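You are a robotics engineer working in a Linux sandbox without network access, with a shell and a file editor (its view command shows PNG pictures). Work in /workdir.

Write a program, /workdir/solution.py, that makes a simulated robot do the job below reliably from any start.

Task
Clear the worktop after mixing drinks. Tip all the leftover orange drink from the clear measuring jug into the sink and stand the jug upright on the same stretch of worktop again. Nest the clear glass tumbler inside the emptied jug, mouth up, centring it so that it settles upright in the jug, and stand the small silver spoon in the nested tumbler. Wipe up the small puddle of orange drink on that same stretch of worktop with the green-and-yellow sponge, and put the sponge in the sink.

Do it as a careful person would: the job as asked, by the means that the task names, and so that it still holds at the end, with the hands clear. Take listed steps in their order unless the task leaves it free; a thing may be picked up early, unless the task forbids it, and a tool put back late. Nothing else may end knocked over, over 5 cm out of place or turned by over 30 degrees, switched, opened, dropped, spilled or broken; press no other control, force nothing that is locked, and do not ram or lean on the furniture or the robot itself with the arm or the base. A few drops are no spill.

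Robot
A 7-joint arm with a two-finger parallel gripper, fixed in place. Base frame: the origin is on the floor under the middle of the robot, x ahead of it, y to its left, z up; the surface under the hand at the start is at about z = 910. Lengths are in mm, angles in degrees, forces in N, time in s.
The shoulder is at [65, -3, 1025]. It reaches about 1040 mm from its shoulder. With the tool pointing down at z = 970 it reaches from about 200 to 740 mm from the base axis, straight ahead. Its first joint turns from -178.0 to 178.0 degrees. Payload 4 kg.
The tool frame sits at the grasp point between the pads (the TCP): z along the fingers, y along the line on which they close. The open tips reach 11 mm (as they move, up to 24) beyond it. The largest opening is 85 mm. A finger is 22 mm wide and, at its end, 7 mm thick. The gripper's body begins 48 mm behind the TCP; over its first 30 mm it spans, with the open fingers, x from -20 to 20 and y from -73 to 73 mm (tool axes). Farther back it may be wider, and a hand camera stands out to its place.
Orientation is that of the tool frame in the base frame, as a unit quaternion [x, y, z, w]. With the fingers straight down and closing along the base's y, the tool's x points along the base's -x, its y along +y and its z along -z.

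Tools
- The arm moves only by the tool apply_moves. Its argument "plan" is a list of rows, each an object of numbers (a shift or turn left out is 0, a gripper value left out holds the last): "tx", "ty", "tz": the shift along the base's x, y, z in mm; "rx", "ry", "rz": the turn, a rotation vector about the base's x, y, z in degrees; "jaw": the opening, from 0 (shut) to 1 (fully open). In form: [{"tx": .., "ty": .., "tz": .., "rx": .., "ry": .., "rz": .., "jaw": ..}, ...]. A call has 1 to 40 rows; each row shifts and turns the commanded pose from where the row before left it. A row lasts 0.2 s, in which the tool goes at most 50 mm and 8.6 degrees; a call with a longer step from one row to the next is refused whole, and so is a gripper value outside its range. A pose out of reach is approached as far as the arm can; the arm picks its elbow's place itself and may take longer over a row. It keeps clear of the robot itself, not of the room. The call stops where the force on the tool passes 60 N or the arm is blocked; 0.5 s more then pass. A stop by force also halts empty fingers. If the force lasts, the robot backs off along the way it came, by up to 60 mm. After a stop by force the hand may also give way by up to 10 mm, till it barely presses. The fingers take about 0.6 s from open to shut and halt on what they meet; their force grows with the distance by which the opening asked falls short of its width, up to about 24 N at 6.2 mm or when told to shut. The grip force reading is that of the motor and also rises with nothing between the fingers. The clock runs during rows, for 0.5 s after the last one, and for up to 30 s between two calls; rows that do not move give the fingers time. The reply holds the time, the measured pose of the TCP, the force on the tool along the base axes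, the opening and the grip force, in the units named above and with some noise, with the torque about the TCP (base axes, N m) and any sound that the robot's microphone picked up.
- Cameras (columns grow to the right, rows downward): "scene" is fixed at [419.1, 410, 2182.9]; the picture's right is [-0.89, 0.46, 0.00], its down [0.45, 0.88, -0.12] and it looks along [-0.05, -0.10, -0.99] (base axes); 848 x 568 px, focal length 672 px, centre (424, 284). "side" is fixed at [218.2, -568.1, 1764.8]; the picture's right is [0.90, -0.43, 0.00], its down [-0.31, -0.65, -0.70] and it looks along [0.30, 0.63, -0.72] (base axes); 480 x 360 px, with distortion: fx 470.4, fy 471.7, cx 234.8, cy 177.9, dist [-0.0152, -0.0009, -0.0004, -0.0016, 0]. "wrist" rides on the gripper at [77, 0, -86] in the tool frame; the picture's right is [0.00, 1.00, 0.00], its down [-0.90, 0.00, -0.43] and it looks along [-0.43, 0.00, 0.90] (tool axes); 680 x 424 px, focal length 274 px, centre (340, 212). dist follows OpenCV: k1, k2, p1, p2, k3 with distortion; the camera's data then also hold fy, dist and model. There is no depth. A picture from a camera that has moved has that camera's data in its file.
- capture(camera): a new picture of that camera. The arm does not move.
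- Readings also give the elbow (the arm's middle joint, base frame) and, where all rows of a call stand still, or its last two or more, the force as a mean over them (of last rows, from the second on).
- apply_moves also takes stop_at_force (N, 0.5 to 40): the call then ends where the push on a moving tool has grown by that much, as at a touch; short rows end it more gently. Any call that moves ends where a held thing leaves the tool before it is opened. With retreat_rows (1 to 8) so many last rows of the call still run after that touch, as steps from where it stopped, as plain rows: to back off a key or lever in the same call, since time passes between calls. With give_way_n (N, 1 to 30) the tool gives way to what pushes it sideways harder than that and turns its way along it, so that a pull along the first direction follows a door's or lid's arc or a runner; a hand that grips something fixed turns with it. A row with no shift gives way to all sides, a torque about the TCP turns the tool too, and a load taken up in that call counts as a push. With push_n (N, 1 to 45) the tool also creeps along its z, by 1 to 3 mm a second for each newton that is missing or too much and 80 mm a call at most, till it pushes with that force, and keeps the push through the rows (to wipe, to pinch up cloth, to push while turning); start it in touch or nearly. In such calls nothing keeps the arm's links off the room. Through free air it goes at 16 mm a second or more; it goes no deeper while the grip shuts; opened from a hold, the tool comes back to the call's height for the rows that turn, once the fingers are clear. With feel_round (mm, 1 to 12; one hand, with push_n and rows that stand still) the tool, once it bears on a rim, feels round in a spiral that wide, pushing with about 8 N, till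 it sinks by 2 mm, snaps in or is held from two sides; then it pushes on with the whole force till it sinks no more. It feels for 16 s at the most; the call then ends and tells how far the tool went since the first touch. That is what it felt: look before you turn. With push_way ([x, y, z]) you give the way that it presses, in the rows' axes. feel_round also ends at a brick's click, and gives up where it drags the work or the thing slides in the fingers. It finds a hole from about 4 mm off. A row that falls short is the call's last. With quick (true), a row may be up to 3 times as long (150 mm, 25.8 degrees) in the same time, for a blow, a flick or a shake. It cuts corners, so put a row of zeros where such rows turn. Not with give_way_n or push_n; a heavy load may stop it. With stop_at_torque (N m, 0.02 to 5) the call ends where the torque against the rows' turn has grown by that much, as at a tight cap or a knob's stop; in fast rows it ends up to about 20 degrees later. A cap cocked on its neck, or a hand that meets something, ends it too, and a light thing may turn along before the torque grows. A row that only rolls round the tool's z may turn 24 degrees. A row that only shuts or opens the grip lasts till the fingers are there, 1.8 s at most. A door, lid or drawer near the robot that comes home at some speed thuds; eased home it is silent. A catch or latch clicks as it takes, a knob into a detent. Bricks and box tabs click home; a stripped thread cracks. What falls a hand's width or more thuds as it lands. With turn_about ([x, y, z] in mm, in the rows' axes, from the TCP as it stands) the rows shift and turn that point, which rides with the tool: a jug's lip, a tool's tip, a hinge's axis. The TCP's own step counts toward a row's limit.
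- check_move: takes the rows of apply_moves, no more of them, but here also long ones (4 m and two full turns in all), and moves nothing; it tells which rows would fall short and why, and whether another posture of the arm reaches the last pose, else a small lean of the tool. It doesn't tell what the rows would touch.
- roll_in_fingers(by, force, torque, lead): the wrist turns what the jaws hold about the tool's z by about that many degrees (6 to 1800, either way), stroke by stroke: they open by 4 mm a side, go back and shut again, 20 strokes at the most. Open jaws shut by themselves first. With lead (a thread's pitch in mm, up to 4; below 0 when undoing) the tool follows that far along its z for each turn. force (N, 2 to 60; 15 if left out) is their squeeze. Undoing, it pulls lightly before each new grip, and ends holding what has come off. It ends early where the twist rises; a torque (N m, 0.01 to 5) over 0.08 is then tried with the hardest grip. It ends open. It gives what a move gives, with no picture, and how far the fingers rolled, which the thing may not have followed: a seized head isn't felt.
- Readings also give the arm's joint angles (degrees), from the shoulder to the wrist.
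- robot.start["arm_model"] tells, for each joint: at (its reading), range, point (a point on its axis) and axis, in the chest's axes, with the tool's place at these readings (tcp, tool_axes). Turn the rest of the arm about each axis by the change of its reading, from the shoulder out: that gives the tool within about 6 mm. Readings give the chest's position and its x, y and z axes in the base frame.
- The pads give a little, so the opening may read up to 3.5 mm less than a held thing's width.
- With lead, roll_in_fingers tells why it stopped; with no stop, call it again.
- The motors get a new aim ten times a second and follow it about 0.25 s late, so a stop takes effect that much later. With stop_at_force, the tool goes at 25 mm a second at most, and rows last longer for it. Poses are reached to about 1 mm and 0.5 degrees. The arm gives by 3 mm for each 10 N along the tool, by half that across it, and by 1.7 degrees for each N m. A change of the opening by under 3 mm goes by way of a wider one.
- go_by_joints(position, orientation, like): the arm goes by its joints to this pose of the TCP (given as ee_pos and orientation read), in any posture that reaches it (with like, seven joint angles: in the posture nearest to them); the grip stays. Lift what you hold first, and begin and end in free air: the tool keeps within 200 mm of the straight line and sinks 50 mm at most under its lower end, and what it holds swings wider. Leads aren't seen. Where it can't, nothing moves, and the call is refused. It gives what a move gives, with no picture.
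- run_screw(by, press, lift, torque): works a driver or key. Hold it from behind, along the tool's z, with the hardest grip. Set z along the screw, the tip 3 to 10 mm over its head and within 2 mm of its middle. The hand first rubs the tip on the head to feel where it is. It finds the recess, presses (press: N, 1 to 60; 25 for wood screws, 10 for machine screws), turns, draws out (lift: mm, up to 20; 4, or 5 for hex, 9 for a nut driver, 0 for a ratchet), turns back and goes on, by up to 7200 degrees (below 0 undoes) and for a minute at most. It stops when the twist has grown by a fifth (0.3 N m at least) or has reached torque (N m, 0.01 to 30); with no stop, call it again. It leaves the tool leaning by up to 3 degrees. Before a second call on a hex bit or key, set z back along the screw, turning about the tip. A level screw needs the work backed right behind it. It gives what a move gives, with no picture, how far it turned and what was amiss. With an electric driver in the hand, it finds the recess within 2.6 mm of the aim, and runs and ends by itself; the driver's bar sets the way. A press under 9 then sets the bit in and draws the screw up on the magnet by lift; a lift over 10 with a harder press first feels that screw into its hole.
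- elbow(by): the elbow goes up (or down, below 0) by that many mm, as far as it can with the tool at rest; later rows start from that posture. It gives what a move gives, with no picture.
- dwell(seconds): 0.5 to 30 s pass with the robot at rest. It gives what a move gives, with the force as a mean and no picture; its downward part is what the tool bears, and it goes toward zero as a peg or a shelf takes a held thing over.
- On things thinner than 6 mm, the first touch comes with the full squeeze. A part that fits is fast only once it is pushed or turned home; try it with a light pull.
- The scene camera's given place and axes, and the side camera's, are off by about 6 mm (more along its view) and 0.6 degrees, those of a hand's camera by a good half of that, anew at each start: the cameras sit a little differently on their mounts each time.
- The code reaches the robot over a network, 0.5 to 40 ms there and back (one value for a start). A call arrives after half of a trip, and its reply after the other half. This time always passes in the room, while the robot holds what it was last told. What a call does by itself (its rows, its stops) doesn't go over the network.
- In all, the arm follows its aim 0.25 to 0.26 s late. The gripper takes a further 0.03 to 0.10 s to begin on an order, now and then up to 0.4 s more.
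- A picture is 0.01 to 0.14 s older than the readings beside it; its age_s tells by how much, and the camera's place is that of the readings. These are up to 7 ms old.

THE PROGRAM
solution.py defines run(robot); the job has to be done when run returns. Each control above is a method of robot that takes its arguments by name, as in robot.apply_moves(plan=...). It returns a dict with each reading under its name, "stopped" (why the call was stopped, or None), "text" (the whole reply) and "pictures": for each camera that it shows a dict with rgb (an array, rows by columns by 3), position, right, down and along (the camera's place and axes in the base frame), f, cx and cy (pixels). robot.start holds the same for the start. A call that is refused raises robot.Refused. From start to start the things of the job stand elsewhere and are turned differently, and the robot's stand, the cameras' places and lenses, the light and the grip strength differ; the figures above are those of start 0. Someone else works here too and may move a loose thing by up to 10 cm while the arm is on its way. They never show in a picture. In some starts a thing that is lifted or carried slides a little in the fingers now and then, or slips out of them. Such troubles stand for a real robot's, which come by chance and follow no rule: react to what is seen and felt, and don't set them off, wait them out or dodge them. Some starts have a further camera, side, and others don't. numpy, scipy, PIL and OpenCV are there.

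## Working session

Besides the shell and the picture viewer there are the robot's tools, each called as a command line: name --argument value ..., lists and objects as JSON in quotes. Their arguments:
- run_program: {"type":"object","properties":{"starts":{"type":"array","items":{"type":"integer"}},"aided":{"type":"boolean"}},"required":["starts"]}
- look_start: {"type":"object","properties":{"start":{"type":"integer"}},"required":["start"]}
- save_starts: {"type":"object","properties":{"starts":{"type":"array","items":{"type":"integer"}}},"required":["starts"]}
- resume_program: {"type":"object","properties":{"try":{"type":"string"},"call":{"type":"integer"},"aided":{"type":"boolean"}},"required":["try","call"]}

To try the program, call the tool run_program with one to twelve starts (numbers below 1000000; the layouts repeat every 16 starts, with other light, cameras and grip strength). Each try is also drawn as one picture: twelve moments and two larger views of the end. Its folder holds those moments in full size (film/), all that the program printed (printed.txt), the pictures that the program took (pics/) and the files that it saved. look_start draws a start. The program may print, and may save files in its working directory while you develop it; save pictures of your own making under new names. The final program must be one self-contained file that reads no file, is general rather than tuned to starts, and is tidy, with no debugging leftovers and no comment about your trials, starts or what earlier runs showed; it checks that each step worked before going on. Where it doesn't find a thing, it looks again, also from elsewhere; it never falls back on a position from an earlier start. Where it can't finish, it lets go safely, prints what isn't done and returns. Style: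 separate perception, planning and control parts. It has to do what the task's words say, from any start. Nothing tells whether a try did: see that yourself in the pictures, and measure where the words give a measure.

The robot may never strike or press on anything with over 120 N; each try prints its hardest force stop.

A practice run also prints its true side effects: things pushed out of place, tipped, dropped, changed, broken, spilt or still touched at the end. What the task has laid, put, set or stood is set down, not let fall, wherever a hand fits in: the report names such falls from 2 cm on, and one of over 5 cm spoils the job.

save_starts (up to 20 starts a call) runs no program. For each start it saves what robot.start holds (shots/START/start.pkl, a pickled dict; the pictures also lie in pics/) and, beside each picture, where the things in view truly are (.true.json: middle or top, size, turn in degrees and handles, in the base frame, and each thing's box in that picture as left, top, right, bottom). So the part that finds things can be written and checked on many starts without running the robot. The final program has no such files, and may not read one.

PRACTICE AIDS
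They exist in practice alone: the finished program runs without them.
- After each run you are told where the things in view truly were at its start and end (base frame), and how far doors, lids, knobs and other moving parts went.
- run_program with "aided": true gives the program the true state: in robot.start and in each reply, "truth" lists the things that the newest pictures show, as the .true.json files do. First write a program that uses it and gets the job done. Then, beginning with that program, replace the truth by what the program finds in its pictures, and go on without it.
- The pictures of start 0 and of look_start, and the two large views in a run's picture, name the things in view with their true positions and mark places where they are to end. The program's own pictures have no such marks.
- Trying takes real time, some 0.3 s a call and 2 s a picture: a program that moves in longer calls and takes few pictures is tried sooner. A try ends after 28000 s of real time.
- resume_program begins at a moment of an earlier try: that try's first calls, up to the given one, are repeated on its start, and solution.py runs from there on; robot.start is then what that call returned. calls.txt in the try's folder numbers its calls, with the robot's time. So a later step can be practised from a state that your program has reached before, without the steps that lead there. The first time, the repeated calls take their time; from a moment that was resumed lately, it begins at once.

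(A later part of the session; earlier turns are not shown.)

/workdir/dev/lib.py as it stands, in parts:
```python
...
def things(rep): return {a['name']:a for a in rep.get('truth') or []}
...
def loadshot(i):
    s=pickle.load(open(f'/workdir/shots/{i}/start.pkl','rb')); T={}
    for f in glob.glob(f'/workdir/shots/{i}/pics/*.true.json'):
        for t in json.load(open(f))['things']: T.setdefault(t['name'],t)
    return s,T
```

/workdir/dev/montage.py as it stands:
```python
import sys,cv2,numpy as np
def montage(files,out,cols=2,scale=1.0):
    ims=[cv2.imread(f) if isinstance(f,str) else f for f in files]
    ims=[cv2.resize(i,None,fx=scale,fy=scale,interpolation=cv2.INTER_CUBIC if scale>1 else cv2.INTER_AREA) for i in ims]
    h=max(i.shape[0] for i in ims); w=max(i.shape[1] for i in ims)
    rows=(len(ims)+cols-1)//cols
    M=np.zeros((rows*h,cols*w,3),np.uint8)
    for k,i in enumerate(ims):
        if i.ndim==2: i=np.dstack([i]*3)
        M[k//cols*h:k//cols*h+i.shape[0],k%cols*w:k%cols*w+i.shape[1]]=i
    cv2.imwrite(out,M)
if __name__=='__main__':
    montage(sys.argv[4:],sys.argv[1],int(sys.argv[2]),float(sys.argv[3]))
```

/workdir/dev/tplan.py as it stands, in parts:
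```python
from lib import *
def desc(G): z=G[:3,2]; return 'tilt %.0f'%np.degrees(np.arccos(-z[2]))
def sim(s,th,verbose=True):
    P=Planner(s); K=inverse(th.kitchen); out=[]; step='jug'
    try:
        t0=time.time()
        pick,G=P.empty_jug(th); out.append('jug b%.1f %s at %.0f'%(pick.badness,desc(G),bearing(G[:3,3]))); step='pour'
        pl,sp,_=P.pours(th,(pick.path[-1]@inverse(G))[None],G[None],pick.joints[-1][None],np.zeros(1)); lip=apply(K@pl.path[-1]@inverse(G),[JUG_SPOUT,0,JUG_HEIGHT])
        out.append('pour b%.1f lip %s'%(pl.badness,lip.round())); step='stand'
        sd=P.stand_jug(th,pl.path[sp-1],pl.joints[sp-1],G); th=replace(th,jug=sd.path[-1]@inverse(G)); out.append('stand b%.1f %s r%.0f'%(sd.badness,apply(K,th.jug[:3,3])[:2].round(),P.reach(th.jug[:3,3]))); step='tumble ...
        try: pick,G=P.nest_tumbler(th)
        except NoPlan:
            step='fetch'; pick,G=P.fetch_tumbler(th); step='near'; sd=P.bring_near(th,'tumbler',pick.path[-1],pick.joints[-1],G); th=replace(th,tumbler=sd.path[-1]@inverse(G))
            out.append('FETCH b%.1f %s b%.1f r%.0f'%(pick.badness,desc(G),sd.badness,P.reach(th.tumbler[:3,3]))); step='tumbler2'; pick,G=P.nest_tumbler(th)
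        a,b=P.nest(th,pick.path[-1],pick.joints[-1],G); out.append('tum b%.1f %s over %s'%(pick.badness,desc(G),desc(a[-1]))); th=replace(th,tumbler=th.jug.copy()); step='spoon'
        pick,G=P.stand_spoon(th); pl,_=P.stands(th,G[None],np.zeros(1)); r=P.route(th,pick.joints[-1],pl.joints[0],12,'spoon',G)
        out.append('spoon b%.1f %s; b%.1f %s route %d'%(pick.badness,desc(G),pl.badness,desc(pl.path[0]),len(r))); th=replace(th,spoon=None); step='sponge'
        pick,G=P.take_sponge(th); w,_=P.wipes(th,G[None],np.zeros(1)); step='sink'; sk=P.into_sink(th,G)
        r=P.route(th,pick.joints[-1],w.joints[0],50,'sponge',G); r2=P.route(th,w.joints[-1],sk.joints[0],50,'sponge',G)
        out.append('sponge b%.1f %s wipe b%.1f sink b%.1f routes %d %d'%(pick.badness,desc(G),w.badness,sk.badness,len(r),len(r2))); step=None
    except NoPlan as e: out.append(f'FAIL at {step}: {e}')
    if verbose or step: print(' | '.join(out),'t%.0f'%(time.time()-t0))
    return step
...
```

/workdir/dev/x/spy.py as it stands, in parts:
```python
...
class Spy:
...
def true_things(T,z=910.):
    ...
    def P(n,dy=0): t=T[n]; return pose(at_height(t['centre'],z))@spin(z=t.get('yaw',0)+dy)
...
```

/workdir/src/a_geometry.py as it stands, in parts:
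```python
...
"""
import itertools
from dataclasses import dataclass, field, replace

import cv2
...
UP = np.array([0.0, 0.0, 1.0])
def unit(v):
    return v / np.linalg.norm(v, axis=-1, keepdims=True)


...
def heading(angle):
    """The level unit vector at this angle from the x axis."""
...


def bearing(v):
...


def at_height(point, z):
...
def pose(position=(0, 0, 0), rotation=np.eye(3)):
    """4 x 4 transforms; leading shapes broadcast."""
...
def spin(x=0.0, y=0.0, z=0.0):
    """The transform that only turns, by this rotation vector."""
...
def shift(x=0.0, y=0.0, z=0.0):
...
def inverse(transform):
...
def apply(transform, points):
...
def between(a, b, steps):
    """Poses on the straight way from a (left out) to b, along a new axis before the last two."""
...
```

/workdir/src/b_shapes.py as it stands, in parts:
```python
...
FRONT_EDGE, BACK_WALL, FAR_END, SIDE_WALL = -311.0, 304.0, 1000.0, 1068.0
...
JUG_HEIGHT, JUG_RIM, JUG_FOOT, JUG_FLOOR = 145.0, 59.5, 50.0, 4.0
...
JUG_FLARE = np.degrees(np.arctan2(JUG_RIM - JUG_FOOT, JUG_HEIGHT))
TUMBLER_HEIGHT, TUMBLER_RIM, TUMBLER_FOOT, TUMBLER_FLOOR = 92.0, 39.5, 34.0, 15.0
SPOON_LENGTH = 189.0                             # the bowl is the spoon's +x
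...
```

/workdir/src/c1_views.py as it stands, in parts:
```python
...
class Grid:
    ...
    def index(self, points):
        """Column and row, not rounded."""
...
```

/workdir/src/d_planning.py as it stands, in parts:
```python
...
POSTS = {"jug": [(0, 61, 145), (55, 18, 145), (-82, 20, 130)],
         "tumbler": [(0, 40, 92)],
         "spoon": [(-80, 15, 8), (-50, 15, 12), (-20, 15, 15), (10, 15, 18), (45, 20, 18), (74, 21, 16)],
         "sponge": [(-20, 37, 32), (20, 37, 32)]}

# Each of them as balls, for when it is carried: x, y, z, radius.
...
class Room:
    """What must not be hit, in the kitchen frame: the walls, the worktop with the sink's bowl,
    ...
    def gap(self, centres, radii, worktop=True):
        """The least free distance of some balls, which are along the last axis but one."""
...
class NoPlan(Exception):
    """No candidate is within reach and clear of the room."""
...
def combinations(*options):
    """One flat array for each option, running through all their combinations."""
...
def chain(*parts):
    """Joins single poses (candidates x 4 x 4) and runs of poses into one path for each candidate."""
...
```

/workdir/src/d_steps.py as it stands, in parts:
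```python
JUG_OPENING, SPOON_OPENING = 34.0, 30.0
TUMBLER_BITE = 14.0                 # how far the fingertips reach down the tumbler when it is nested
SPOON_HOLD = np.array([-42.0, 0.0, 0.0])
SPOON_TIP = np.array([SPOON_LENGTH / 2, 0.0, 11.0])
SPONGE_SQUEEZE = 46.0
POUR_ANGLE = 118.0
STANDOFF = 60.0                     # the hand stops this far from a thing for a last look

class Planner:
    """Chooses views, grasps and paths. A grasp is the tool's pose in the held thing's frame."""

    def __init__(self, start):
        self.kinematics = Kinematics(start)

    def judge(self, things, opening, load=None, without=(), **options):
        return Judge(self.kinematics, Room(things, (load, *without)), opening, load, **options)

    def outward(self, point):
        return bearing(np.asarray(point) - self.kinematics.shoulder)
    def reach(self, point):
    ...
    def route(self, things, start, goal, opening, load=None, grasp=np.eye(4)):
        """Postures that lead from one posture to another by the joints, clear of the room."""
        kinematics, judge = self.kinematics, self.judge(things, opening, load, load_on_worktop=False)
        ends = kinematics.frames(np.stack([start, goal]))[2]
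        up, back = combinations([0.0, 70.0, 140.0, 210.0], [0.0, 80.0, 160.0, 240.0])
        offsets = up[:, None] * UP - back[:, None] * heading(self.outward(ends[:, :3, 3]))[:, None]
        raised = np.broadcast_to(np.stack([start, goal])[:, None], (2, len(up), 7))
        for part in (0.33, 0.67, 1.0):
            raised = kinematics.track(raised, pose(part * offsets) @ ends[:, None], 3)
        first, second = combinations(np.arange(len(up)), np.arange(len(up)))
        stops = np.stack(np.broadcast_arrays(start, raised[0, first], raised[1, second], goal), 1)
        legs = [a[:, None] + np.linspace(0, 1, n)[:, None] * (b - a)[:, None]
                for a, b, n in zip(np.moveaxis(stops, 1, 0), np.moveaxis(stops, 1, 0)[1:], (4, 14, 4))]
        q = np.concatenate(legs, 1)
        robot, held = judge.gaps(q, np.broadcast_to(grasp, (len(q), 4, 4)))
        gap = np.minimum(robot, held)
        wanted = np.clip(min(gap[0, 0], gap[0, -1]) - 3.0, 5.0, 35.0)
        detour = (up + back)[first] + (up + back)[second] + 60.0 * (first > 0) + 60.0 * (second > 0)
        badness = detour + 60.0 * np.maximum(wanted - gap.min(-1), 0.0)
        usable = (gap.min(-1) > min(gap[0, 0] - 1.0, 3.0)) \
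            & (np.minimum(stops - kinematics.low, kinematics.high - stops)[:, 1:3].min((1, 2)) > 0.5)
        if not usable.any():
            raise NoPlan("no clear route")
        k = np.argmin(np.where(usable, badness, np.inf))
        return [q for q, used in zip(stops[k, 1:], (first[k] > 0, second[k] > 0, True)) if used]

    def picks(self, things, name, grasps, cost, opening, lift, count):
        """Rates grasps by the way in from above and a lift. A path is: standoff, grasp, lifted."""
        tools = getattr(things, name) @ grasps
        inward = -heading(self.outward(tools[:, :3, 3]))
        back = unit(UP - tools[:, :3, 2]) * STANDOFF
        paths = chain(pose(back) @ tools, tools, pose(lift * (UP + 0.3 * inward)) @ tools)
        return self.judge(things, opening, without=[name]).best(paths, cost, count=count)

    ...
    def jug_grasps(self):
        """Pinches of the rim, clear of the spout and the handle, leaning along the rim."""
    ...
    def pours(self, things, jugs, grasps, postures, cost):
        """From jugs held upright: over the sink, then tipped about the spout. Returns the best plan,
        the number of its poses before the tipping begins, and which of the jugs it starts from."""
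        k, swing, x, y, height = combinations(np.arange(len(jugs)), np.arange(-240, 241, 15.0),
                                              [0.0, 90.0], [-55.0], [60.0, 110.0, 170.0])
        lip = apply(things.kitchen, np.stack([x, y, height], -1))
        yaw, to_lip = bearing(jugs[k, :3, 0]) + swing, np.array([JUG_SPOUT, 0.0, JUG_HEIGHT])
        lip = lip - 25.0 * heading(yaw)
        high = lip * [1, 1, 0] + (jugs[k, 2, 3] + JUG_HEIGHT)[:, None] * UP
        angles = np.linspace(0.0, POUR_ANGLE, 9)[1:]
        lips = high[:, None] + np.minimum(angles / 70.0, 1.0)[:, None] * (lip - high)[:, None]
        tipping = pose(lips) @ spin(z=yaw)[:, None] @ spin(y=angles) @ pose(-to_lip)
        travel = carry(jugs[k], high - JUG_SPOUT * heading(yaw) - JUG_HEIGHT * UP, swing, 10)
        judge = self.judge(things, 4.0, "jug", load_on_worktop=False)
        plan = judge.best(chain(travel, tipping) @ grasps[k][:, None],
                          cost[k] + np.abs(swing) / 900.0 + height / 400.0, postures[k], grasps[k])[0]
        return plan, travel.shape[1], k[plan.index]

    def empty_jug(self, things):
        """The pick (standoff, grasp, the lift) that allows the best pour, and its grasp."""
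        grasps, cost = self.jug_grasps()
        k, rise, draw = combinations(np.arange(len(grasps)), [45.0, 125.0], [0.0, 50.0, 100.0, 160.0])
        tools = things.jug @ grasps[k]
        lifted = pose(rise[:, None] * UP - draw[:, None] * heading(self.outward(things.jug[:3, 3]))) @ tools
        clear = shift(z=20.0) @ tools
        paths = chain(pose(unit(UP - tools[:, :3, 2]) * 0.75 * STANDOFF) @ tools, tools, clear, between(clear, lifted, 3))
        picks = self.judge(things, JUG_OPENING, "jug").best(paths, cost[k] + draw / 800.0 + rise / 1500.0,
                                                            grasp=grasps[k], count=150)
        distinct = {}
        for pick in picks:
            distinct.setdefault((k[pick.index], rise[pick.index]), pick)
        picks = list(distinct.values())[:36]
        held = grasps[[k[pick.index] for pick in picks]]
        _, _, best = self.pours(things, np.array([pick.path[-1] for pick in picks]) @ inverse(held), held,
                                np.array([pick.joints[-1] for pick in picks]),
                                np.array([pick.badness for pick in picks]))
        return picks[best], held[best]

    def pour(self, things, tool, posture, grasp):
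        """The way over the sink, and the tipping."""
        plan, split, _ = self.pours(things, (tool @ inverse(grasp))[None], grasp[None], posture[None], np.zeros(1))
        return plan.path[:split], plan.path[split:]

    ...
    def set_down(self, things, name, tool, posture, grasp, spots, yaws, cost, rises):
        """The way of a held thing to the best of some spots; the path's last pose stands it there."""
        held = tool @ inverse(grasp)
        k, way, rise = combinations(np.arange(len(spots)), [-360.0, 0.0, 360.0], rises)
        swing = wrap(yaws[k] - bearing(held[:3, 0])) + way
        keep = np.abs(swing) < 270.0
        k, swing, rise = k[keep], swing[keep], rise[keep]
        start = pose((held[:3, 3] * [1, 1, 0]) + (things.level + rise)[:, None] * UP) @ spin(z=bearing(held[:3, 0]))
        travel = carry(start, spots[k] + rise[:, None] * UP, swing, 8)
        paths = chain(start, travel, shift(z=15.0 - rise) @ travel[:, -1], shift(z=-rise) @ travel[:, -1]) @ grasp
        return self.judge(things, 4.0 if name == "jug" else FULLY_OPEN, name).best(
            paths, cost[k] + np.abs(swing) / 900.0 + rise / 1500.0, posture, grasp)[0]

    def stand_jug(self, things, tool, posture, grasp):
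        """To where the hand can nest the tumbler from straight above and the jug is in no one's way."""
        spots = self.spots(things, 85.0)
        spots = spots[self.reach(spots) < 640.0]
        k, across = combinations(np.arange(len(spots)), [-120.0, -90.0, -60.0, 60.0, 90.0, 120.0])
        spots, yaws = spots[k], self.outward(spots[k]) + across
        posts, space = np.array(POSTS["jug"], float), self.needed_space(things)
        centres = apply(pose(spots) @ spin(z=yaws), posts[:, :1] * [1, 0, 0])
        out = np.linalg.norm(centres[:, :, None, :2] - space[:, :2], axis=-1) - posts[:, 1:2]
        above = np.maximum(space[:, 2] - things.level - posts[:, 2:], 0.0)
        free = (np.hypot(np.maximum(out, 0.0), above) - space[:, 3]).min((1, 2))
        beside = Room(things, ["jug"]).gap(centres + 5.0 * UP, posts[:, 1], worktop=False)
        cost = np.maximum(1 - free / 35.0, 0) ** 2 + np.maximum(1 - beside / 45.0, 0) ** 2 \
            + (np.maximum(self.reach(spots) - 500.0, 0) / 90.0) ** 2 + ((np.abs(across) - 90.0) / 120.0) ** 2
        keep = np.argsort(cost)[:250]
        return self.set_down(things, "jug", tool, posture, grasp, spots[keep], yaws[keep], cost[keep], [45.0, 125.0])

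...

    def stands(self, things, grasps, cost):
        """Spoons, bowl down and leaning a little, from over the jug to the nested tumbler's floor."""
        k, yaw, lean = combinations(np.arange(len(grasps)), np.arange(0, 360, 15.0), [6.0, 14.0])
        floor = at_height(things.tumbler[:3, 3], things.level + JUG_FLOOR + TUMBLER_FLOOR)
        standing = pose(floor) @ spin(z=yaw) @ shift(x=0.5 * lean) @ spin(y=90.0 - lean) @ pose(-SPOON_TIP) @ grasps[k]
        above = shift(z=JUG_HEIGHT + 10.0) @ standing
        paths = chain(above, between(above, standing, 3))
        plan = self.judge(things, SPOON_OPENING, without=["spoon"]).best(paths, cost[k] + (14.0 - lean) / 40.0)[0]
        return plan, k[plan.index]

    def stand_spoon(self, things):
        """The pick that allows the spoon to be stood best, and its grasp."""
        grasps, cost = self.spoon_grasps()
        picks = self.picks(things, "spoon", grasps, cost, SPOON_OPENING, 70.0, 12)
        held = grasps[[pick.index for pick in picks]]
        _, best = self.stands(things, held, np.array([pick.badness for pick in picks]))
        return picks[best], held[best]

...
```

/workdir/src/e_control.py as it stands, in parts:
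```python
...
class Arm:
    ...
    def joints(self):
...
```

View /workdir/view/a.png

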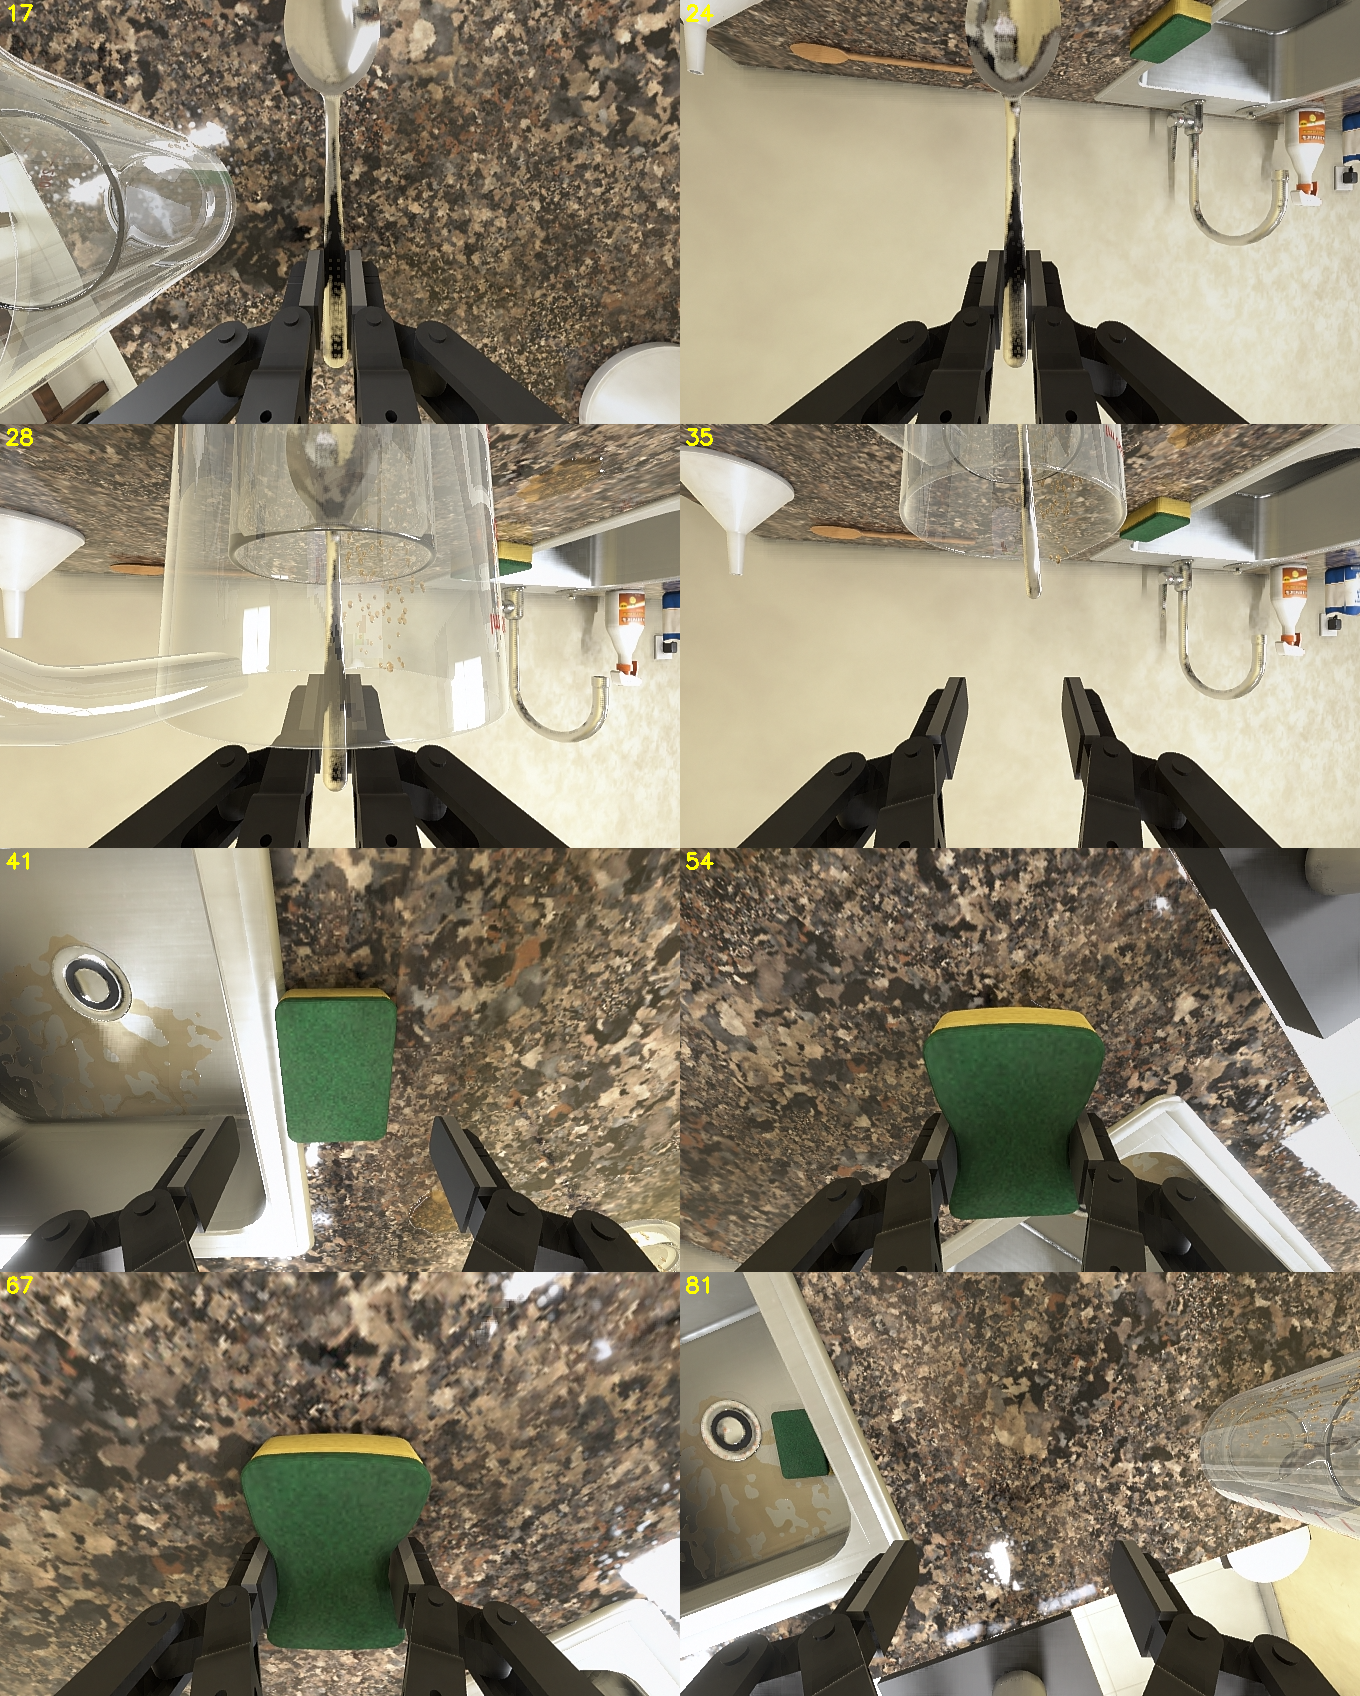

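```bash
cd /workdir; python3 - <<'E'
s=open('src/d_steps.py').read()
s=s.replace("POUR_ANGLE = 118.0","POUR_ANGLE = 108.0")
s=s.replace("""        return [q for q, used in zip(stops[k, 1:], (first[k] > 0, second[k] > 0, True)) if used]
""","""        stops = stops[k, [True, first[k] > 0, second[k] > 0, True]]
        return [a + t * (b - a) for a, b in zip(stops, stops[1:])
                for t in np.linspace(0, 1, int(np.abs(b - a).max() / 55.0) + 2)[1:]]
""")
s=s.replace("[0.0, 90.0], [-55.0], [60.0, 110.0, 170.0])","[10.0, 95.0], [-50.0], [55.0, 100.0])")
a=s.index("    def empty_jug"); b=s.index("    def pour(self")
s=s[:a]+'''    def jug_picks(self, things):
        """Good picks (standoff, grasp, the lift) that differ from one another, and their grasps."""
        grasps, cost = self.jug_grasps()
        k, rise, draw = combinations(np.arange(len(grasps)), [45.0, 125.0], [0.0, 50.0, 100.0, 160.0])
        tools = things.jug @ grasps[k]
        lifted = pose(rise[:, None] * UP - draw[:, None] * heading(self.outward(things.jug[:3, 3]))) @ tools
        clear = shift(z=20.0) @ tools
        paths = chain(backed_off(tools, 0.75 * STANDOFF), tools, clear, between(clear, lifted, 3))
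        picks = self.judge(things, JUG_OPENING, "jug").best(paths, cost[k] + draw / 800.0 + rise / 600.0,
                                                            grasp=grasps[k], count=150)
        distinct = {}
        for pick in picks:
            distinct.setdefault((k[pick.index], rise[pick.index]), pick)
        picks = list(distinct.values())[:36]
        return picks, grasps[[k[pick.index] for pick in picks]]

    def empty_jug(self, things, worst=np.inf):
        """The pick that allows the best pour, and its grasp."""
        picks, grasps = self.jug_picks(things)
        plan, _, best = self.pours(things, np.array([pick.path[-1] for pick in picks]) @ inverse(grasps), grasps,
                                   np.array([pick.joints[-1] for pick in picks]),
                                   np.array([pick.badness for pick in picks]))
        if plan.badness > worst:
            raise NoPlan("no easy way to pour")
        return picks[best], grasps[best]

    def fetch_jug(self, things):
        """A pick for a jug that must first be stood nearer, or turned, and its grasp."""
        options = []
        for pick, grasp in list(zip(*self.jug_picks(things)))[:12]:
            with suppress(NoPlan):
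                plan = self.stand_jug(things, pick.path[-1], pick.joints[-1], grasp, (-90.0, -60.0, 60.0, 90.0))
                options.append((pick.badness + plan.badness, pick, grasp))
        if not options:
            raise NoPlan("no way to fetch the jug")
        return min(options, key=lambda option: option[0])[1:]

'''+s[b:]
s=s.replace("""        back = unit(UP - tools[:, :3, 2]) * STANDOFF
        paths = chain(pose(back) @ tools, tools,""","""        paths = chain(backed_off(tools, STANDOFF), tools,""")
s=s.replace('''

class Planner:''','''

def backed_off(tools, distance):
    """The tool drawn back from a grasp, half along its fingers and half upward."""
    return pose(unit(UP - tools[..., :3, 2]) * distance) @ tools


class Planner:''')
s=s.replace('''    def stand_jug(self, things, tool, posture, grasp):
''','''    def stand_jug(self, things, tool, posture, grasp, spouts=(-120.0, -90.0, -60.0, 60.0, 90.0, 120.0)):
''')
s=s.replace("k, across = combinations(np.arange(len(spots)), [-120.0, -90.0, -60.0, 60.0, 90.0, 120.0])","k, across = combinations(np.arange(len(spots)), spouts)")
s=s.replace("""        cost = np.maximum(1 - free / 35.0, 0) ** 2 + np.maximum(1 - beside / 45.0, 0) ** 2 \\
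""","""        inside = (apply(inverse(things.kitchen), centres)[..., 1] - posts[:, 1]).min(-1) - FRONT_EDGE
        cost = np.maximum(1 - free / 35.0, 0) ** 2 + np.maximum(1 - beside / 45.0, 0) ** 2 \\
            + np.maximum(1 - inside / 60.0, 0) ** 2 \\
""")
s=s.replace("spots[keep], yaws[keep], cost[keep], [45.0, 125.0])","spots[keep], yaws[keep], cost[keep], [40.0, 125.0])")
s=s.replace("cost[k] + np.abs(swing) / 900.0 + rise / 1500.0, posture, grasp)[0]","cost[k] + np.abs(swing) / 900.0 + rise / 600.0, posture, grasp)[0]")
s=s.replace("SPOON_HOLD = np.array([-42.0, 0.0, 0.0])","SPOON_HOLD = np.array([-42.0, 0.0, 0.0])")
open('src/d_steps.py','w').write(s)
s=open('src/a_geometry.py').read()
s=s.replace("import itertools\n","import itertools\nfrom contextlib import suppress\n")
open('src/a_geometry.py','w').write(s)
s=open('src/b_shapes.py').read()
s=s.replace("92.0, 39.5, 34.0, 15.0","92.0, 39.5, 34.0, 12.0")
open('src/b_shapes.py','w').write(s)
s=open('dev/tplan.py').read()
s=s.replace("np.arccos(-z[2])","np.arccos(min(1,-z[2]))")
s=s.replace("""        pick,G=P.empty_jug(th); out""","""        try: pick,G=P.empty_jug(th,1.3)
        except NoPlan:
            step='fetchjug'; pick,G=P.fetch_jug(th); sd=P.stand_jug(th,pick.path[-1],pick.joints[-1],G,(-90.,-60.,60.,90.)); th=replace(th,jug=sd.path[-1]@inverse(G))
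            out.append('FETCHJUG b%.1f %s b%.1f'%(pick.badness,desc(G),sd.badness)); step='jug2'; pick,G=P.empty_jug(th)
        out""")
open('dev/tplan.py','w').write(s)
E
cd dev; python3 tplan.py
```

```text
0 jug b0.4 tilt 30 at -154 | pour b0.2 lip [120. -46.  55.] | stand b1.2 [ 713. -146.] r583 | tum b0.0 tilt 0 over tilt 10 | spoon b0.0 tilt 10; b1.0 tilt 74 route 3 | sponge b0.0 tilt 0 wipe b0.0 sink b0.0 routes 2 1 t1
1 jug b0.4 tilt 30 at 146 | pour b0.4 lip [113. -32. 100.] | stand b0.3 [ 593. -206.] r467 | tum b0.0 tilt 0 over tilt 10 | spoon b0.1 tilt 10; b1.0 tilt 74 route 5 | sponge b0.2 tilt 20 wipe b0.0 sink b0.0 routes 2 3 t1
2 jug b0.3 tilt 15 at -133 | pour b0.5 lip [ 71. -57. 100.] | stand b0.2 [ 633. -186.] r466 | tum b0.0 tilt 0 over tilt 0 | spoon b0.0 tilt 10; b1.0 tilt 74 route 4 | sponge b0.2 tilt 20 wipe b0.0 sink b0.0 routes 2 4 t1
3 jug b0.3 tilt 15 at -148 | pour b0.4 lip [-14. -56. 100.] | stand b0.4 [ 673. -206.] r506 | tum b0.0 tilt 0 over tilt 0 | spoon b0.1 tilt 20; b0.9 tilt 64 route 3 | sponge b0.0 tilt 0 wipe b0.0 sink b0.0 routes 1 2 t1
4 jug b0.4 tilt 30 at -146 | pour b0.6 lip [ 70. -54. 100.] | stand b0.3 [353.  34.] r539 | tum b0.2 tilt 10 over tilt 10 | FAIL at spoon: nothing within reach t1
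5 jug b0.4 tilt 30 at -146 | pour b0.5 lip [-14. -56. 100.] | stand b0.2 [ 593. -186.] r524 | tum b0.2 tilt 10 over tilt 10 | FAIL at spoon: nothing within reach t1
6 jug b0.1 tilt 15 at -148 | pour b0.3 lip [ 71. -56. 100.] | stand b0.8 [ 693. -206.] r562 | FETCH b0.3 tilt 20 b0.1 r363 | tum b0.0 tilt 0 over tilt 10 | spoon b0.0 tilt 10; b1.0 tilt 74 route 3 | sponge b0.6 tilt 40 wipe b0.0 sink b0.0 routes 2 5 t1
7 jug b0.4 tilt 30 at 139 | pour b0.2 lip [ 73. -62.  55.] | stand b3.0 [ 533. -126.] r538 | tum b0.0 tilt 0 over tilt 0 | FAIL at spoon: nothing within reach t1
8 jug b0.7 tilt 40 at 65 | pour b0.2 lip [ 35. -50.  55.] | stand b0.3 [ 593. -206.] r527 | FETCH b0.6 tilt 37 b0.1 r528 | tum b0.0 tilt 0 over tilt 0 | spoon b0.1 tilt 20; b0.9 tilt 64 route 3 | sponge b0.0 tilt 0 wipe b0.0 sink b0.0 routes 1 1 t1
9 jug b0.4 tilt 30 at -154 | pour b0.2 lip [120. -47.  55.] | stand b1.3 [ 573. -226.] r429 | FETCH b0.3 tilt 20 b0.1 r531 | tum b0.0 tilt 0 over tilt 0 | spoon b0.0 tilt 10; b1.0 tilt 74 route 4 | sponge b0.0 tilt 0 wipe b0.0 sink b0.0 routes 2 2 t1
10 jug b0.2 tilt 30 at 146 | pour b0.9 lip [ 32. -38. 100.] | stand b0.3 [ 593. -206.] r492 | tum b0.0 tilt 0 over tilt 10 | spoon b0.7 tilt 24; b0.9 tilt 64 route 3 | sponge b0.0 tilt 10 wipe b0.0 sink b0.0 routes 3 5 t1
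11 jug b0.4 tilt 30 at 154 | pour b0.2 lip [ 71. -57.  55.] | stand b0.2 [ 593. -206.] r481 | tum b0.0 tilt 0 over tilt 0 | spoon b0.1 tilt 10; b1.0 tilt 74 route 4 | sponge b0.0 tilt 10 wipe b0.0 sink b0.0 routes 3 4 t1
12 jug b0.4 tilt 30 at -154 | pour b0.4 lip [119. -42. 100.] | stand b0.5 [ 573. -186.] r474 | tum b0.0 tilt 0 over tilt 0 | spoon b0.1 tilt 20; b0.9 tilt 64 route 5 | sponge b0.0 tilt 0 wipe b0.0 sink b0.0 routes 2 1 t1
13 jug b0.3 tilt 4 at 120 | pour b0.4 lip [114. -34. 100.] | stand b0.4 [ 593. -146.] r503 | tum b0.0 tilt 0 over tilt 0 | spoon b0.0 tilt 10; b1.0 tilt 74 route 3 | sponge b0.2 tilt 20 wipe b0.0 sink b0.0 routes 2 5 t1
14 jug b0.5 tilt 30 at 146 | pour b0.4 lip [113. -32. 100.] | stand b0.8 [ 573. -126.] r551 | FETCH b0.5 tilt 30 b0.3 r362 | tum b0.0 tilt 0 over tilt 10 | spoon b0.1 tilt 20; b0.9 tilt 64 route 3 | sponge b0.0 tilt 0 wipe b0.0 sink b0.0 routes 2 1 t1
15 FETCHJUG b0.1 tilt 15 b1.3 | jug b0.1 tilt 15 at -107 | pour b0.3 lip [-14. -56.  55.] | stand b0.9 [353.  14.] r568 | FETCH b0.3 tilt 20 b0.4 r377 | tum b0.0 tilt 0 over tilt 10 | spoon b0.0 tilt 10; b1.0 tilt 74 route 4 | sponge b0.0 tilt 0 wipe b0.0 sink b0.0 routes 3 3 t3
```

```bash
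cd /workdir; python3 - <<'E'
s=open('src/d_planning.py').read()
s=s.replace('''         "sponge": [(-20, 37, 32), (20, 37, 32)]}
''','''         "sponge": [(-20, 37, 32), (20, 37, 32)]}
''')
open('src/d_planning.py','w').write(s)
s=open('src/d_steps.py').read()
a=s.index("    def stands(self"); b=s.index("    def stand_spoon")
s=s[:a]+'''    def stands(self, things, grasps, cost):
        """Spoons, bowl down and leaning away from the hand, from over the jug to the tumbler's floor."""
        k, yaw, lean = combinations(np.arange(len(grasps)), np.arange(0, 360, 15.0), [8.0, 14.0, 20.0])
        floor = at_height(things.tumbler[:3, 3], things.level + JUG_FLOOR + TUMBLER_FLOOR)
        standing = pose(floor) @ spin(z=yaw) @ shift(x=0.7 * lean) @ spin(y=90.0 - lean) @ pose(-SPOON_TIP) @ grasps[k]
        # It goes in along its own length, which keeps the bowl off the tumbler's rim.
        raised = spin(z=yaw) @ shift(x=-1.0 * lean, z=TUMBLER_HEIGHT) @ spin(z=-yaw) @ standing
        paths = chain(shift(z=JUG_HEIGHT + 10.0 - TUMBLER_HEIGHT) @ raised, raised, between(raised, standing, 2))
        rim = [(*point[:2], 3.0, JUG_HEIGHT) for point in apply(things.jug, JUG_RIM * heading(np.arange(0, 360, 15.0)))]
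        rim += [(*apply(things.jug, [x, 0, 0])[:2], radius, top) for x, radius, top in POSTS["jug"][1:]]
        hollow = replace(things, bystanders=things.bystanders + rim)
        plan = self.judge(hollow, SPOON_OPENING, without=["spoon", "jug"]).best(paths, cost[k] + (20.0 - lean) / 60.0)[0]
        return plan, k[plan.index]

'''+s[b:]
open('src/d_steps.py','w').write(s)
E
cd dev; cat > tstress.py <<'E'
from tplan import *
import collections
rng=np.random.default_rng(int(sys.argv[1])); R={'jug':85,'tumbler':45,'spoon':60,'sponge':55}; C=collections.Counter()
for n in range(int(sys.argv[2])):
    i=n%16; s,T=loadshot(i); th=true_things(T); K=inverse(th.kitchen)
    name=list(R)[rng.integers(4)]
    for _ in range(200):
        p=pose(rng.uniform(40,100)*heading(rng.uniform(0,360)))@getattr(th,name)@spin(z=rng.uniform(-30,30))
        b=np.array(POSTS[name],float); c=apply(p,b[:,:1]*[1,0,0])+5*UP; k=apply(K,c)
        if Room(th,[name]).gap(c,b[:,1],worktop=False)>10 and (k[:,1]-b[:,1]).min()>FRONT_EDGE and (k[:,0]-b[:,1]).min()>268 and np.linalg.norm(p[:2,3]-th.puddle[:2,3])>R[name]+30: break
    setattr(th,name,p); r=sim(s,th,False); C[r]+=1
    if r: print('   ^',n,i,name,apply(K,p[:3,3])[:2],'r%.0f'%Planner(s).reach(p[:3,3]))
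print(C)
E
python3 tplan.py | sed 's/.*| stand/stand/' ; python3 tstress.py 1 96
```

```text
stand b1.2 [ 713. -146.] r583 | tum b0.0 tilt 0 over tilt 10 | spoon b0.0 tilt 10; b0.2 tilt 60 route 4 | sponge b0.0 tilt 0 wipe b0.0 sink b0.0 routes 2 1 t1
stand b0.3 [ 593. -206.] r467 | tum b0.0 tilt 0 over tilt 10 | spoon b0.1 tilt 10; b0.2 tilt 60 route 3 | sponge b0.2 tilt 20 wipe b0.0 sink b0.0 routes 2 3 t1
stand b0.2 [ 633. -186.] r466 | tum b0.0 tilt 0 over tilt 0 | spoon b0.0 tilt 10; b0.2 tilt 60 route 4 | sponge b0.2 tilt 20 wipe b0.0 sink b0.0 routes 2 4 t1
stand b0.4 [ 673. -206.] r506 | tum b0.0 tilt 0 over tilt 0 | spoon b0.1 tilt 20; b0.1 tilt 50 route 4 | sponge b0.0 tilt 0 wipe b0.0 sink b0.0 routes 1 2 t1
stand b0.3 [353.  34.] r539 | tum b0.2 tilt 10 over tilt 10 | FAIL at spoon: nothing within reach t1
stand b0.2 [ 593. -186.] r524 | tum b0.2 tilt 10 over tilt 10 | FAIL at spoon: nothing within reach t0
stand b0.8 [ 693. -206.] r562 | FETCH b0.3 tilt 20 b0.1 r363 | tum b0.0 tilt 0 over tilt 10 | spoon b0.0 tilt 10; b0.3 tilt 60 route 3 | sponge b0.6 tilt 40 wipe b0.0 sink b0.0 routes 2 5 t1
stand b3.0 [ 533. -126.] r538 | tum b0.0 tilt 0 over tilt 0 | FAIL at spoon: nothing within reach t0
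stand b0.3 [ 593. -206.] r527 | FETCH b0.6 tilt 37 b0.1 r528 | tum b0.0 tilt 0 over tilt 0 | spoon b0.1 tilt 20; b0.1 tilt 56 route 5 | sponge b0.0 tilt 0 wipe b0.0 sink b0.0 routes 1 1 t1
stand b1.3 [ 573. -226.] r429 | FETCH b0.3 tilt 20 b0.1 r531 | tum b0.0 tilt 0 over tilt 0 | spoon b0.0 tilt 10; b0.2 tilt 60 route 5 | sponge b0.0 tilt 0 wipe b0.0 sink b0.0 routes 2 2 t1
stand b0.3 [ 593. -206.] r492 | tum b0.0 tilt 0 over tilt 10 | spoon b0.7 tilt 24; b0.2 tilt 51 route 3 | sponge b0.0 tilt 10 wipe b0.0 sink b0.0 routes 3 5 t1
stand b0.2 [ 593. -206.] r481 | tum b0.0 tilt 0 over tilt 0 | spoon b0.1 tilt 10; b0.2 tilt 60 route 3 | sponge b0.0 tilt 10 wipe b0.0 sink b0.0 routes 3 4 t1
stand b0.5 [ 573. -186.] r474 | tum b0.0 tilt 0 over tilt 0 | spoon b0.1 tilt 20; b0.1 tilt 56 route 4 | sponge b0.0 tilt 0 wipe b0.0 sink b0.0 routes 2 1 t1
stand b0.4 [ 593. -146.] r503 | tum b0.0 tilt 0 over tilt 0 | spoon b0.0 tilt 10; b0.2 tilt 60 route 3 | sponge b0.2 tilt 20 wipe b0.0 sink b0.0 routes 2 5 t1
stand b0.8 [ 573. -126.] r551 | FETCH b0.5 tilt 30 b0.3 r362 | tum b0.0 tilt 0 over tilt 10 | spoon b0.1 tilt 20; b0.1 tilt 50 route 5 | sponge b0.0 tilt 0 wipe b0.0 sink b0.0 routes 2 1 t1
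stand b0.9 [353.  14.] r568 | FETCH b0.3 tilt 20 b0.4 r377 | tum b0.0 tilt 0 over tilt 10 | spoon b0.0 tilt 10; b0.2 tilt 60 route 6 | sponge b0.0 tilt 0 wipe b0.0 sink b0.0 routes 3 3 t4
jug b0.4 tilt 30 at -146 | pour b0.6 lip [ 70. -54. 100.] | stand b0.4 [353.  14.] r520 | tum b0.0 tilt 0 over tilt 10 | FAIL at spoon: nothing within reach t1
   ^ 4 4 tumbler [491.9  73. ] r628
jug b0.4 tilt 30 at -146 | pour b0.5 lip [-14. -56. 100.] | stand b0.2 [ 593. -186.] r524 | tum b0.0 tilt 0 over tilt 10 | FAIL at spoon: nothing within reach t1
   ^ 5 5 tumbler [558.7 -15.6] r630
jug b0.4 tilt 30 at 139 | pour b0.2 lip [ 73. -62.  55.] | stand b3.0 [ 533. -126.] r538 | tum b0.0 tilt 0 over tilt 0 | FAIL at spoon: nothing within reach t0
   ^ 7 7 sponge [478.9 218.5] r834
FETCHJUG b0.1 tilt 15 b0.2 | FAIL at jug2: nothing within reach t2
   ^ 19 3 jug [731.5 -50.7] r647
jug b0.4 tilt 30 at -146 | pour b0.5 lip [-14. -56. 100.] | stand b0.2 [ 593. -186.] r524 | tum b0.2 tilt 10 over tilt 10 | FAIL at spoon: nothing within reach t0
   ^ 21 5 sponge [365.1  17.8] r575
jug b0.1 tilt 4 at 135 | pour b0.3 lip [109. -29.  55.] | FAIL at stand: nothing within reach t0
   ^ 29 13 tumbler [407.5 -79.2] r485
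jug b0.3 tilt 15 at -133 | pour b0.7 lip [-14. -55. 100.] | stand b0.3 [353.  34.] r539 | tum b0.2 tilt 10 over tilt 10 | FAIL at spoon: nothing within reach t0
   ^ 36 4 jug [755.2 -31.7] r715
jug b0.4 tilt 30 at -146 | pour b0.5 lip [-14. -56. 100.] | stand b0.2 [ 593. -186.] r524 | tum b0.2 tilt 10 over tilt 10 | FAIL at spoon: nothing within reach t0
   ^ 37 5 spoon [ 822.1 -136.6] r738
jug b0.4 tilt 30 at 139 | pour b0.2 lip [ 73. -62.  55.] | stand b3.0 [ 533. -126.] r538 | tum b0.0 tilt 0 over tilt 0 | FAIL at spoon: nothing within reach t0
   ^ 39 7 sponge [403.4 205.8] r804
FETCHJUG b0.2 tilt 30 b0.5 | jug b0.1 tilt 15 at -107 | pour b0.2 lip [-14. -56.  55.] | stand b0.3 [353.  34.] r539 | tum b0.2 tilt 10 over tilt 10 | FAIL at spoon: nothing within reach t2
   ^ 52 4 jug [659.2  11.3] r675
jug b0.4 tilt 30 at -146 | pour b0.5 lip [-14. -56. 100.] | stand b0.2 [ 593. -186.] r524 | FETCH b0.3 tilt 20 b0.3 r323 | tum b0.0 tilt 0 over tilt 0 | FAIL at spoon: nothing within reach t1
   ^ 53 5 tumbler [530.1 123.9] r735
jug b0.4 tilt 30 at 139 | pour b0.2 lip [ 73. -62.  55.] | stand b3.0 [ 533. -126.] r538 | tum b0.0 tilt 0 over tilt 0 | FAIL at spoon: nothing within reach t0
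   ^ 55 7 sponge [367.5 195.4] r787
jug b0.3 tilt 15 at -148 | pour b0.3 lip [-13. -59. 100.] | stand b0.3 [353.  34.] r539 | tum b0.2 tilt 10 over tilt 10 | FAIL at spoon: nothing within reach t0
   ^ 68 4 jug [689.3  36.4] r714
jug b0.4 tilt 30 at -146 | pour b0.6 lip [ 70. -54. 100.] | stand b0.3 [353.  34.] r539 | tum b0.2 tilt 10 over tilt 10 | FAIL at spoon: nothing within reach t0
   ^ 84 4 sponge [588.5 -98.3] r547
jug b0.4 tilt 30 at 139 | pour b0.2 lip [ 73. -62.  55.] | stand b3.0 [ 533. -126.] r538 | tum b0.0 tilt 0 over tilt 0 | FAIL at spoon: nothing within reach t0
   ^ 87 7 sponge [413.1 220.9] r820
Counter({None: 81, 'spoon': 13, 'jug2': 1, 'stand': 1})
```

```bash
cd /workdir/dev; cat > t5.py <<'E'
from lib import *
import traceback
for i,j in ((4,(353,34)),(5,(593,-186)),(7,(533,-126))):
    s,T=loadshot(i); th=true_things(T); P=Planner(s); K=inverse(th.kitchen)
    print(i,'spoon',apply(K,th.spoon[:3,3]),bearing((K@th.spoon)[:3,0]),'tum',apply(K,th.tumbler[:3,3]))
    for yaw in (-90,90):
        p=apply(th.kitchen,[*j,0]); th.jug=pose(p)@spin(z=P.outward(p)+yaw); th.tumbler=th.jug.copy()
        try: pk,G=P.stand_spoon(th); print('ok',pk.badness)
        except NoPlan: print(traceback.format_exc()[-600:])
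E
python3 t5.py
```

```text
4 spoon [ 811. -152.    0.] 172.0 tum [544.  77.   0.]
 in stand_spoon
    _, best = self.stands(things, held, np.array([pick.badness for pick in picks]))
              ~~~~~~~~~~~^^^^^^^^^^^^^^^^^^^^^^^^^^^^^^^^^^^^^^^^^^^^^^^^^^^^^^^^^^
  File "/workdir/src/d_steps.py", line 284, in stands
    plan = self.judge(hollow, SPOON_OPENING, without=["spoon", "jug"]).best(paths, cost[k] + (20.0 - lean) / 60.0)[0]
           ~~~~~~~~~~~~~~~~~~~~~~~~~~~~~~~~~~~~~~~~~~~~~~~~~~~~~~~~~~~~~~~~^^^^^^^^^^^^^^^^^^^^^^^^^^^^^^^^^^^^^^^
  File "/workdir/src/d_planning.py", line 213, in best
    raise NoPlan("nothing within reach")
lib.NoPlan: nothing within reach

 in stand_spoon
    _, best = self.stands(things, held, np.array([pick.badness for pick in picks]))
              ~~~~~~~~~~~^^^^^^^^^^^^^^^^^^^^^^^^^^^^^^^^^^^^^^^^^^^^^^^^^^^^^^^^^^
  File "/workdir/src/d_steps.py", line 284, in stands
    plan = self.judge(hollow, SPOON_OPENING, without=["spoon", "jug"]).best(paths, cost[k] + (20.0 - lean) / 60.0)[0]
           ~~~~~~~~~~~~~~~~~~~~~~~~~~~~~~~~~~~~~~~~~~~~~~~~~~~~~~~~~~~~~~~~^^^^^^^^^^^^^^^^^^^^^^^^^^^^^^^^^^^^^^^
  File "/workdir/src/d_planning.py", line 213, in best
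    raise NoPlan("nothing within reach")
lib.NoPlan: nothing within reach

5 spoon [ 799. -196.    0.] -115.00000000000003 tum [564.  41.   0.]
 in stand_spoon
    _, best = self.stands(things, held, np.array([pick.badness for pick in picks]))
              ~~~~~~~~~~~^^^^^^^^^^^^^^^^^^^^^^^^^^^^^^^^^^^^^^^^^^^^^^^^^^^^^^^^^^
  File "/workdir/src/d_steps.py", line 284, in stands
    plan = self.judge(hollow, SPOON_OPENING, without=["spoon", "jug"]).best(paths, cost[k] + (20.0 - lean) / 60.0)[0]
           ~~~~~~~~~~~~~~~~~~~~~~~~~~~~~~~~~~~~~~~~~~~~~~~~~~~~~~~~~~~~~~~~^^^^^^^^^^^^^^^^^^^^^^^^^^^^^^^^^^^^^^^
  File "/workdir/src/d_planning.py", line 213, in best
    raise NoPlan("nothing within reach")
lib.NoPlan: nothing within reach

 in stand_spoon
    _, best = self.stands(things, held, np.array([pick.badness for pick in picks]))
              ~~~~~~~~~~~^^^^^^^^^^^^^^^^^^^^^^^^^^^^^^^^^^^^^^^^^^^^^^^^^^^^^^^^^^
  File "/workdir/src/d_steps.py", line 284, in stands
    plan = self.judge(hollow, SPOON_OPENING, without=["spoon", "jug"]).best(paths, cost[k] + (20.0 - lean) / 60.0)[0]
           ~~~~~~~~~~~~~~~~~~~~~~~~~~~~~~~~~~~~~~~~~~~~~~~~~~~~~~~~~~~~~~~~^^^^^^^^^^^^^^^^^^^^^^^^^^^^^^^^^^^^^^^
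  File "/workdir/src/d_planning.py", line 213, in best
    raise NoPlan("nothing within reach")
lib.NoPlan: nothing within reach

7 spoon [ 602. -199.    0.] -125.00000000000001 tum [425.   2.   0.]
 line 8, in <module>
    try: pk,G=P.stand_spoon(th); print('ok',pk.badness)
              ~~~~~~~~~~~~~^^^^
  File "/workdir/src/d_steps.py", line 290, in stand_spoon
    picks = self.picks(things, "spoon", grasps, cost, SPOON_OPENING, 70.0, 12)
  File "/workdir/src/d_steps.py", line 76, in picks
    return self.judge(things, opening, without=[name]).best(paths, cost, count=count)
           ~~~~~~~~~~~~~~~~~~~~~~~~~~~~~~~~~~~~~~~~~~~~~~~~^^^^^^^^^^^^^^^^^^^^^^^^^^
  File "/workdir/src/d_planning.py", line 213, in best
    raise NoPlan("nothing within reach")
lib.NoPlan: nothing within reach

 line 8, in <module>
    try: pk,G=P.stand_spoon(th); print('ok',pk.badness)
              ~~~~~~~~~~~~~^^^^
  File "/workdir/src/d_steps.py", line 290, in stand_spoon
    picks = self.picks(things, "spoon", grasps, cost, SPOON_OPENING, 70.0, 12)
  File "/workdir/src/d_steps.py", line 76, in picks
    return self.judge(things, opening, without=[name]).best(paths, cost, count=count)
           ~~~~~~~~~~~~~~~~~~~~~~~~~~~~~~~~~~~~~~~~~~~~~~~~^^^^^^^^^^^^^^^^^^^^^^^^^^
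  File "/workdir/src/d_planning.py", line 213, in best
    raise NoPlan("nothing within reach")
lib.NoPlan: nothing within reach
```

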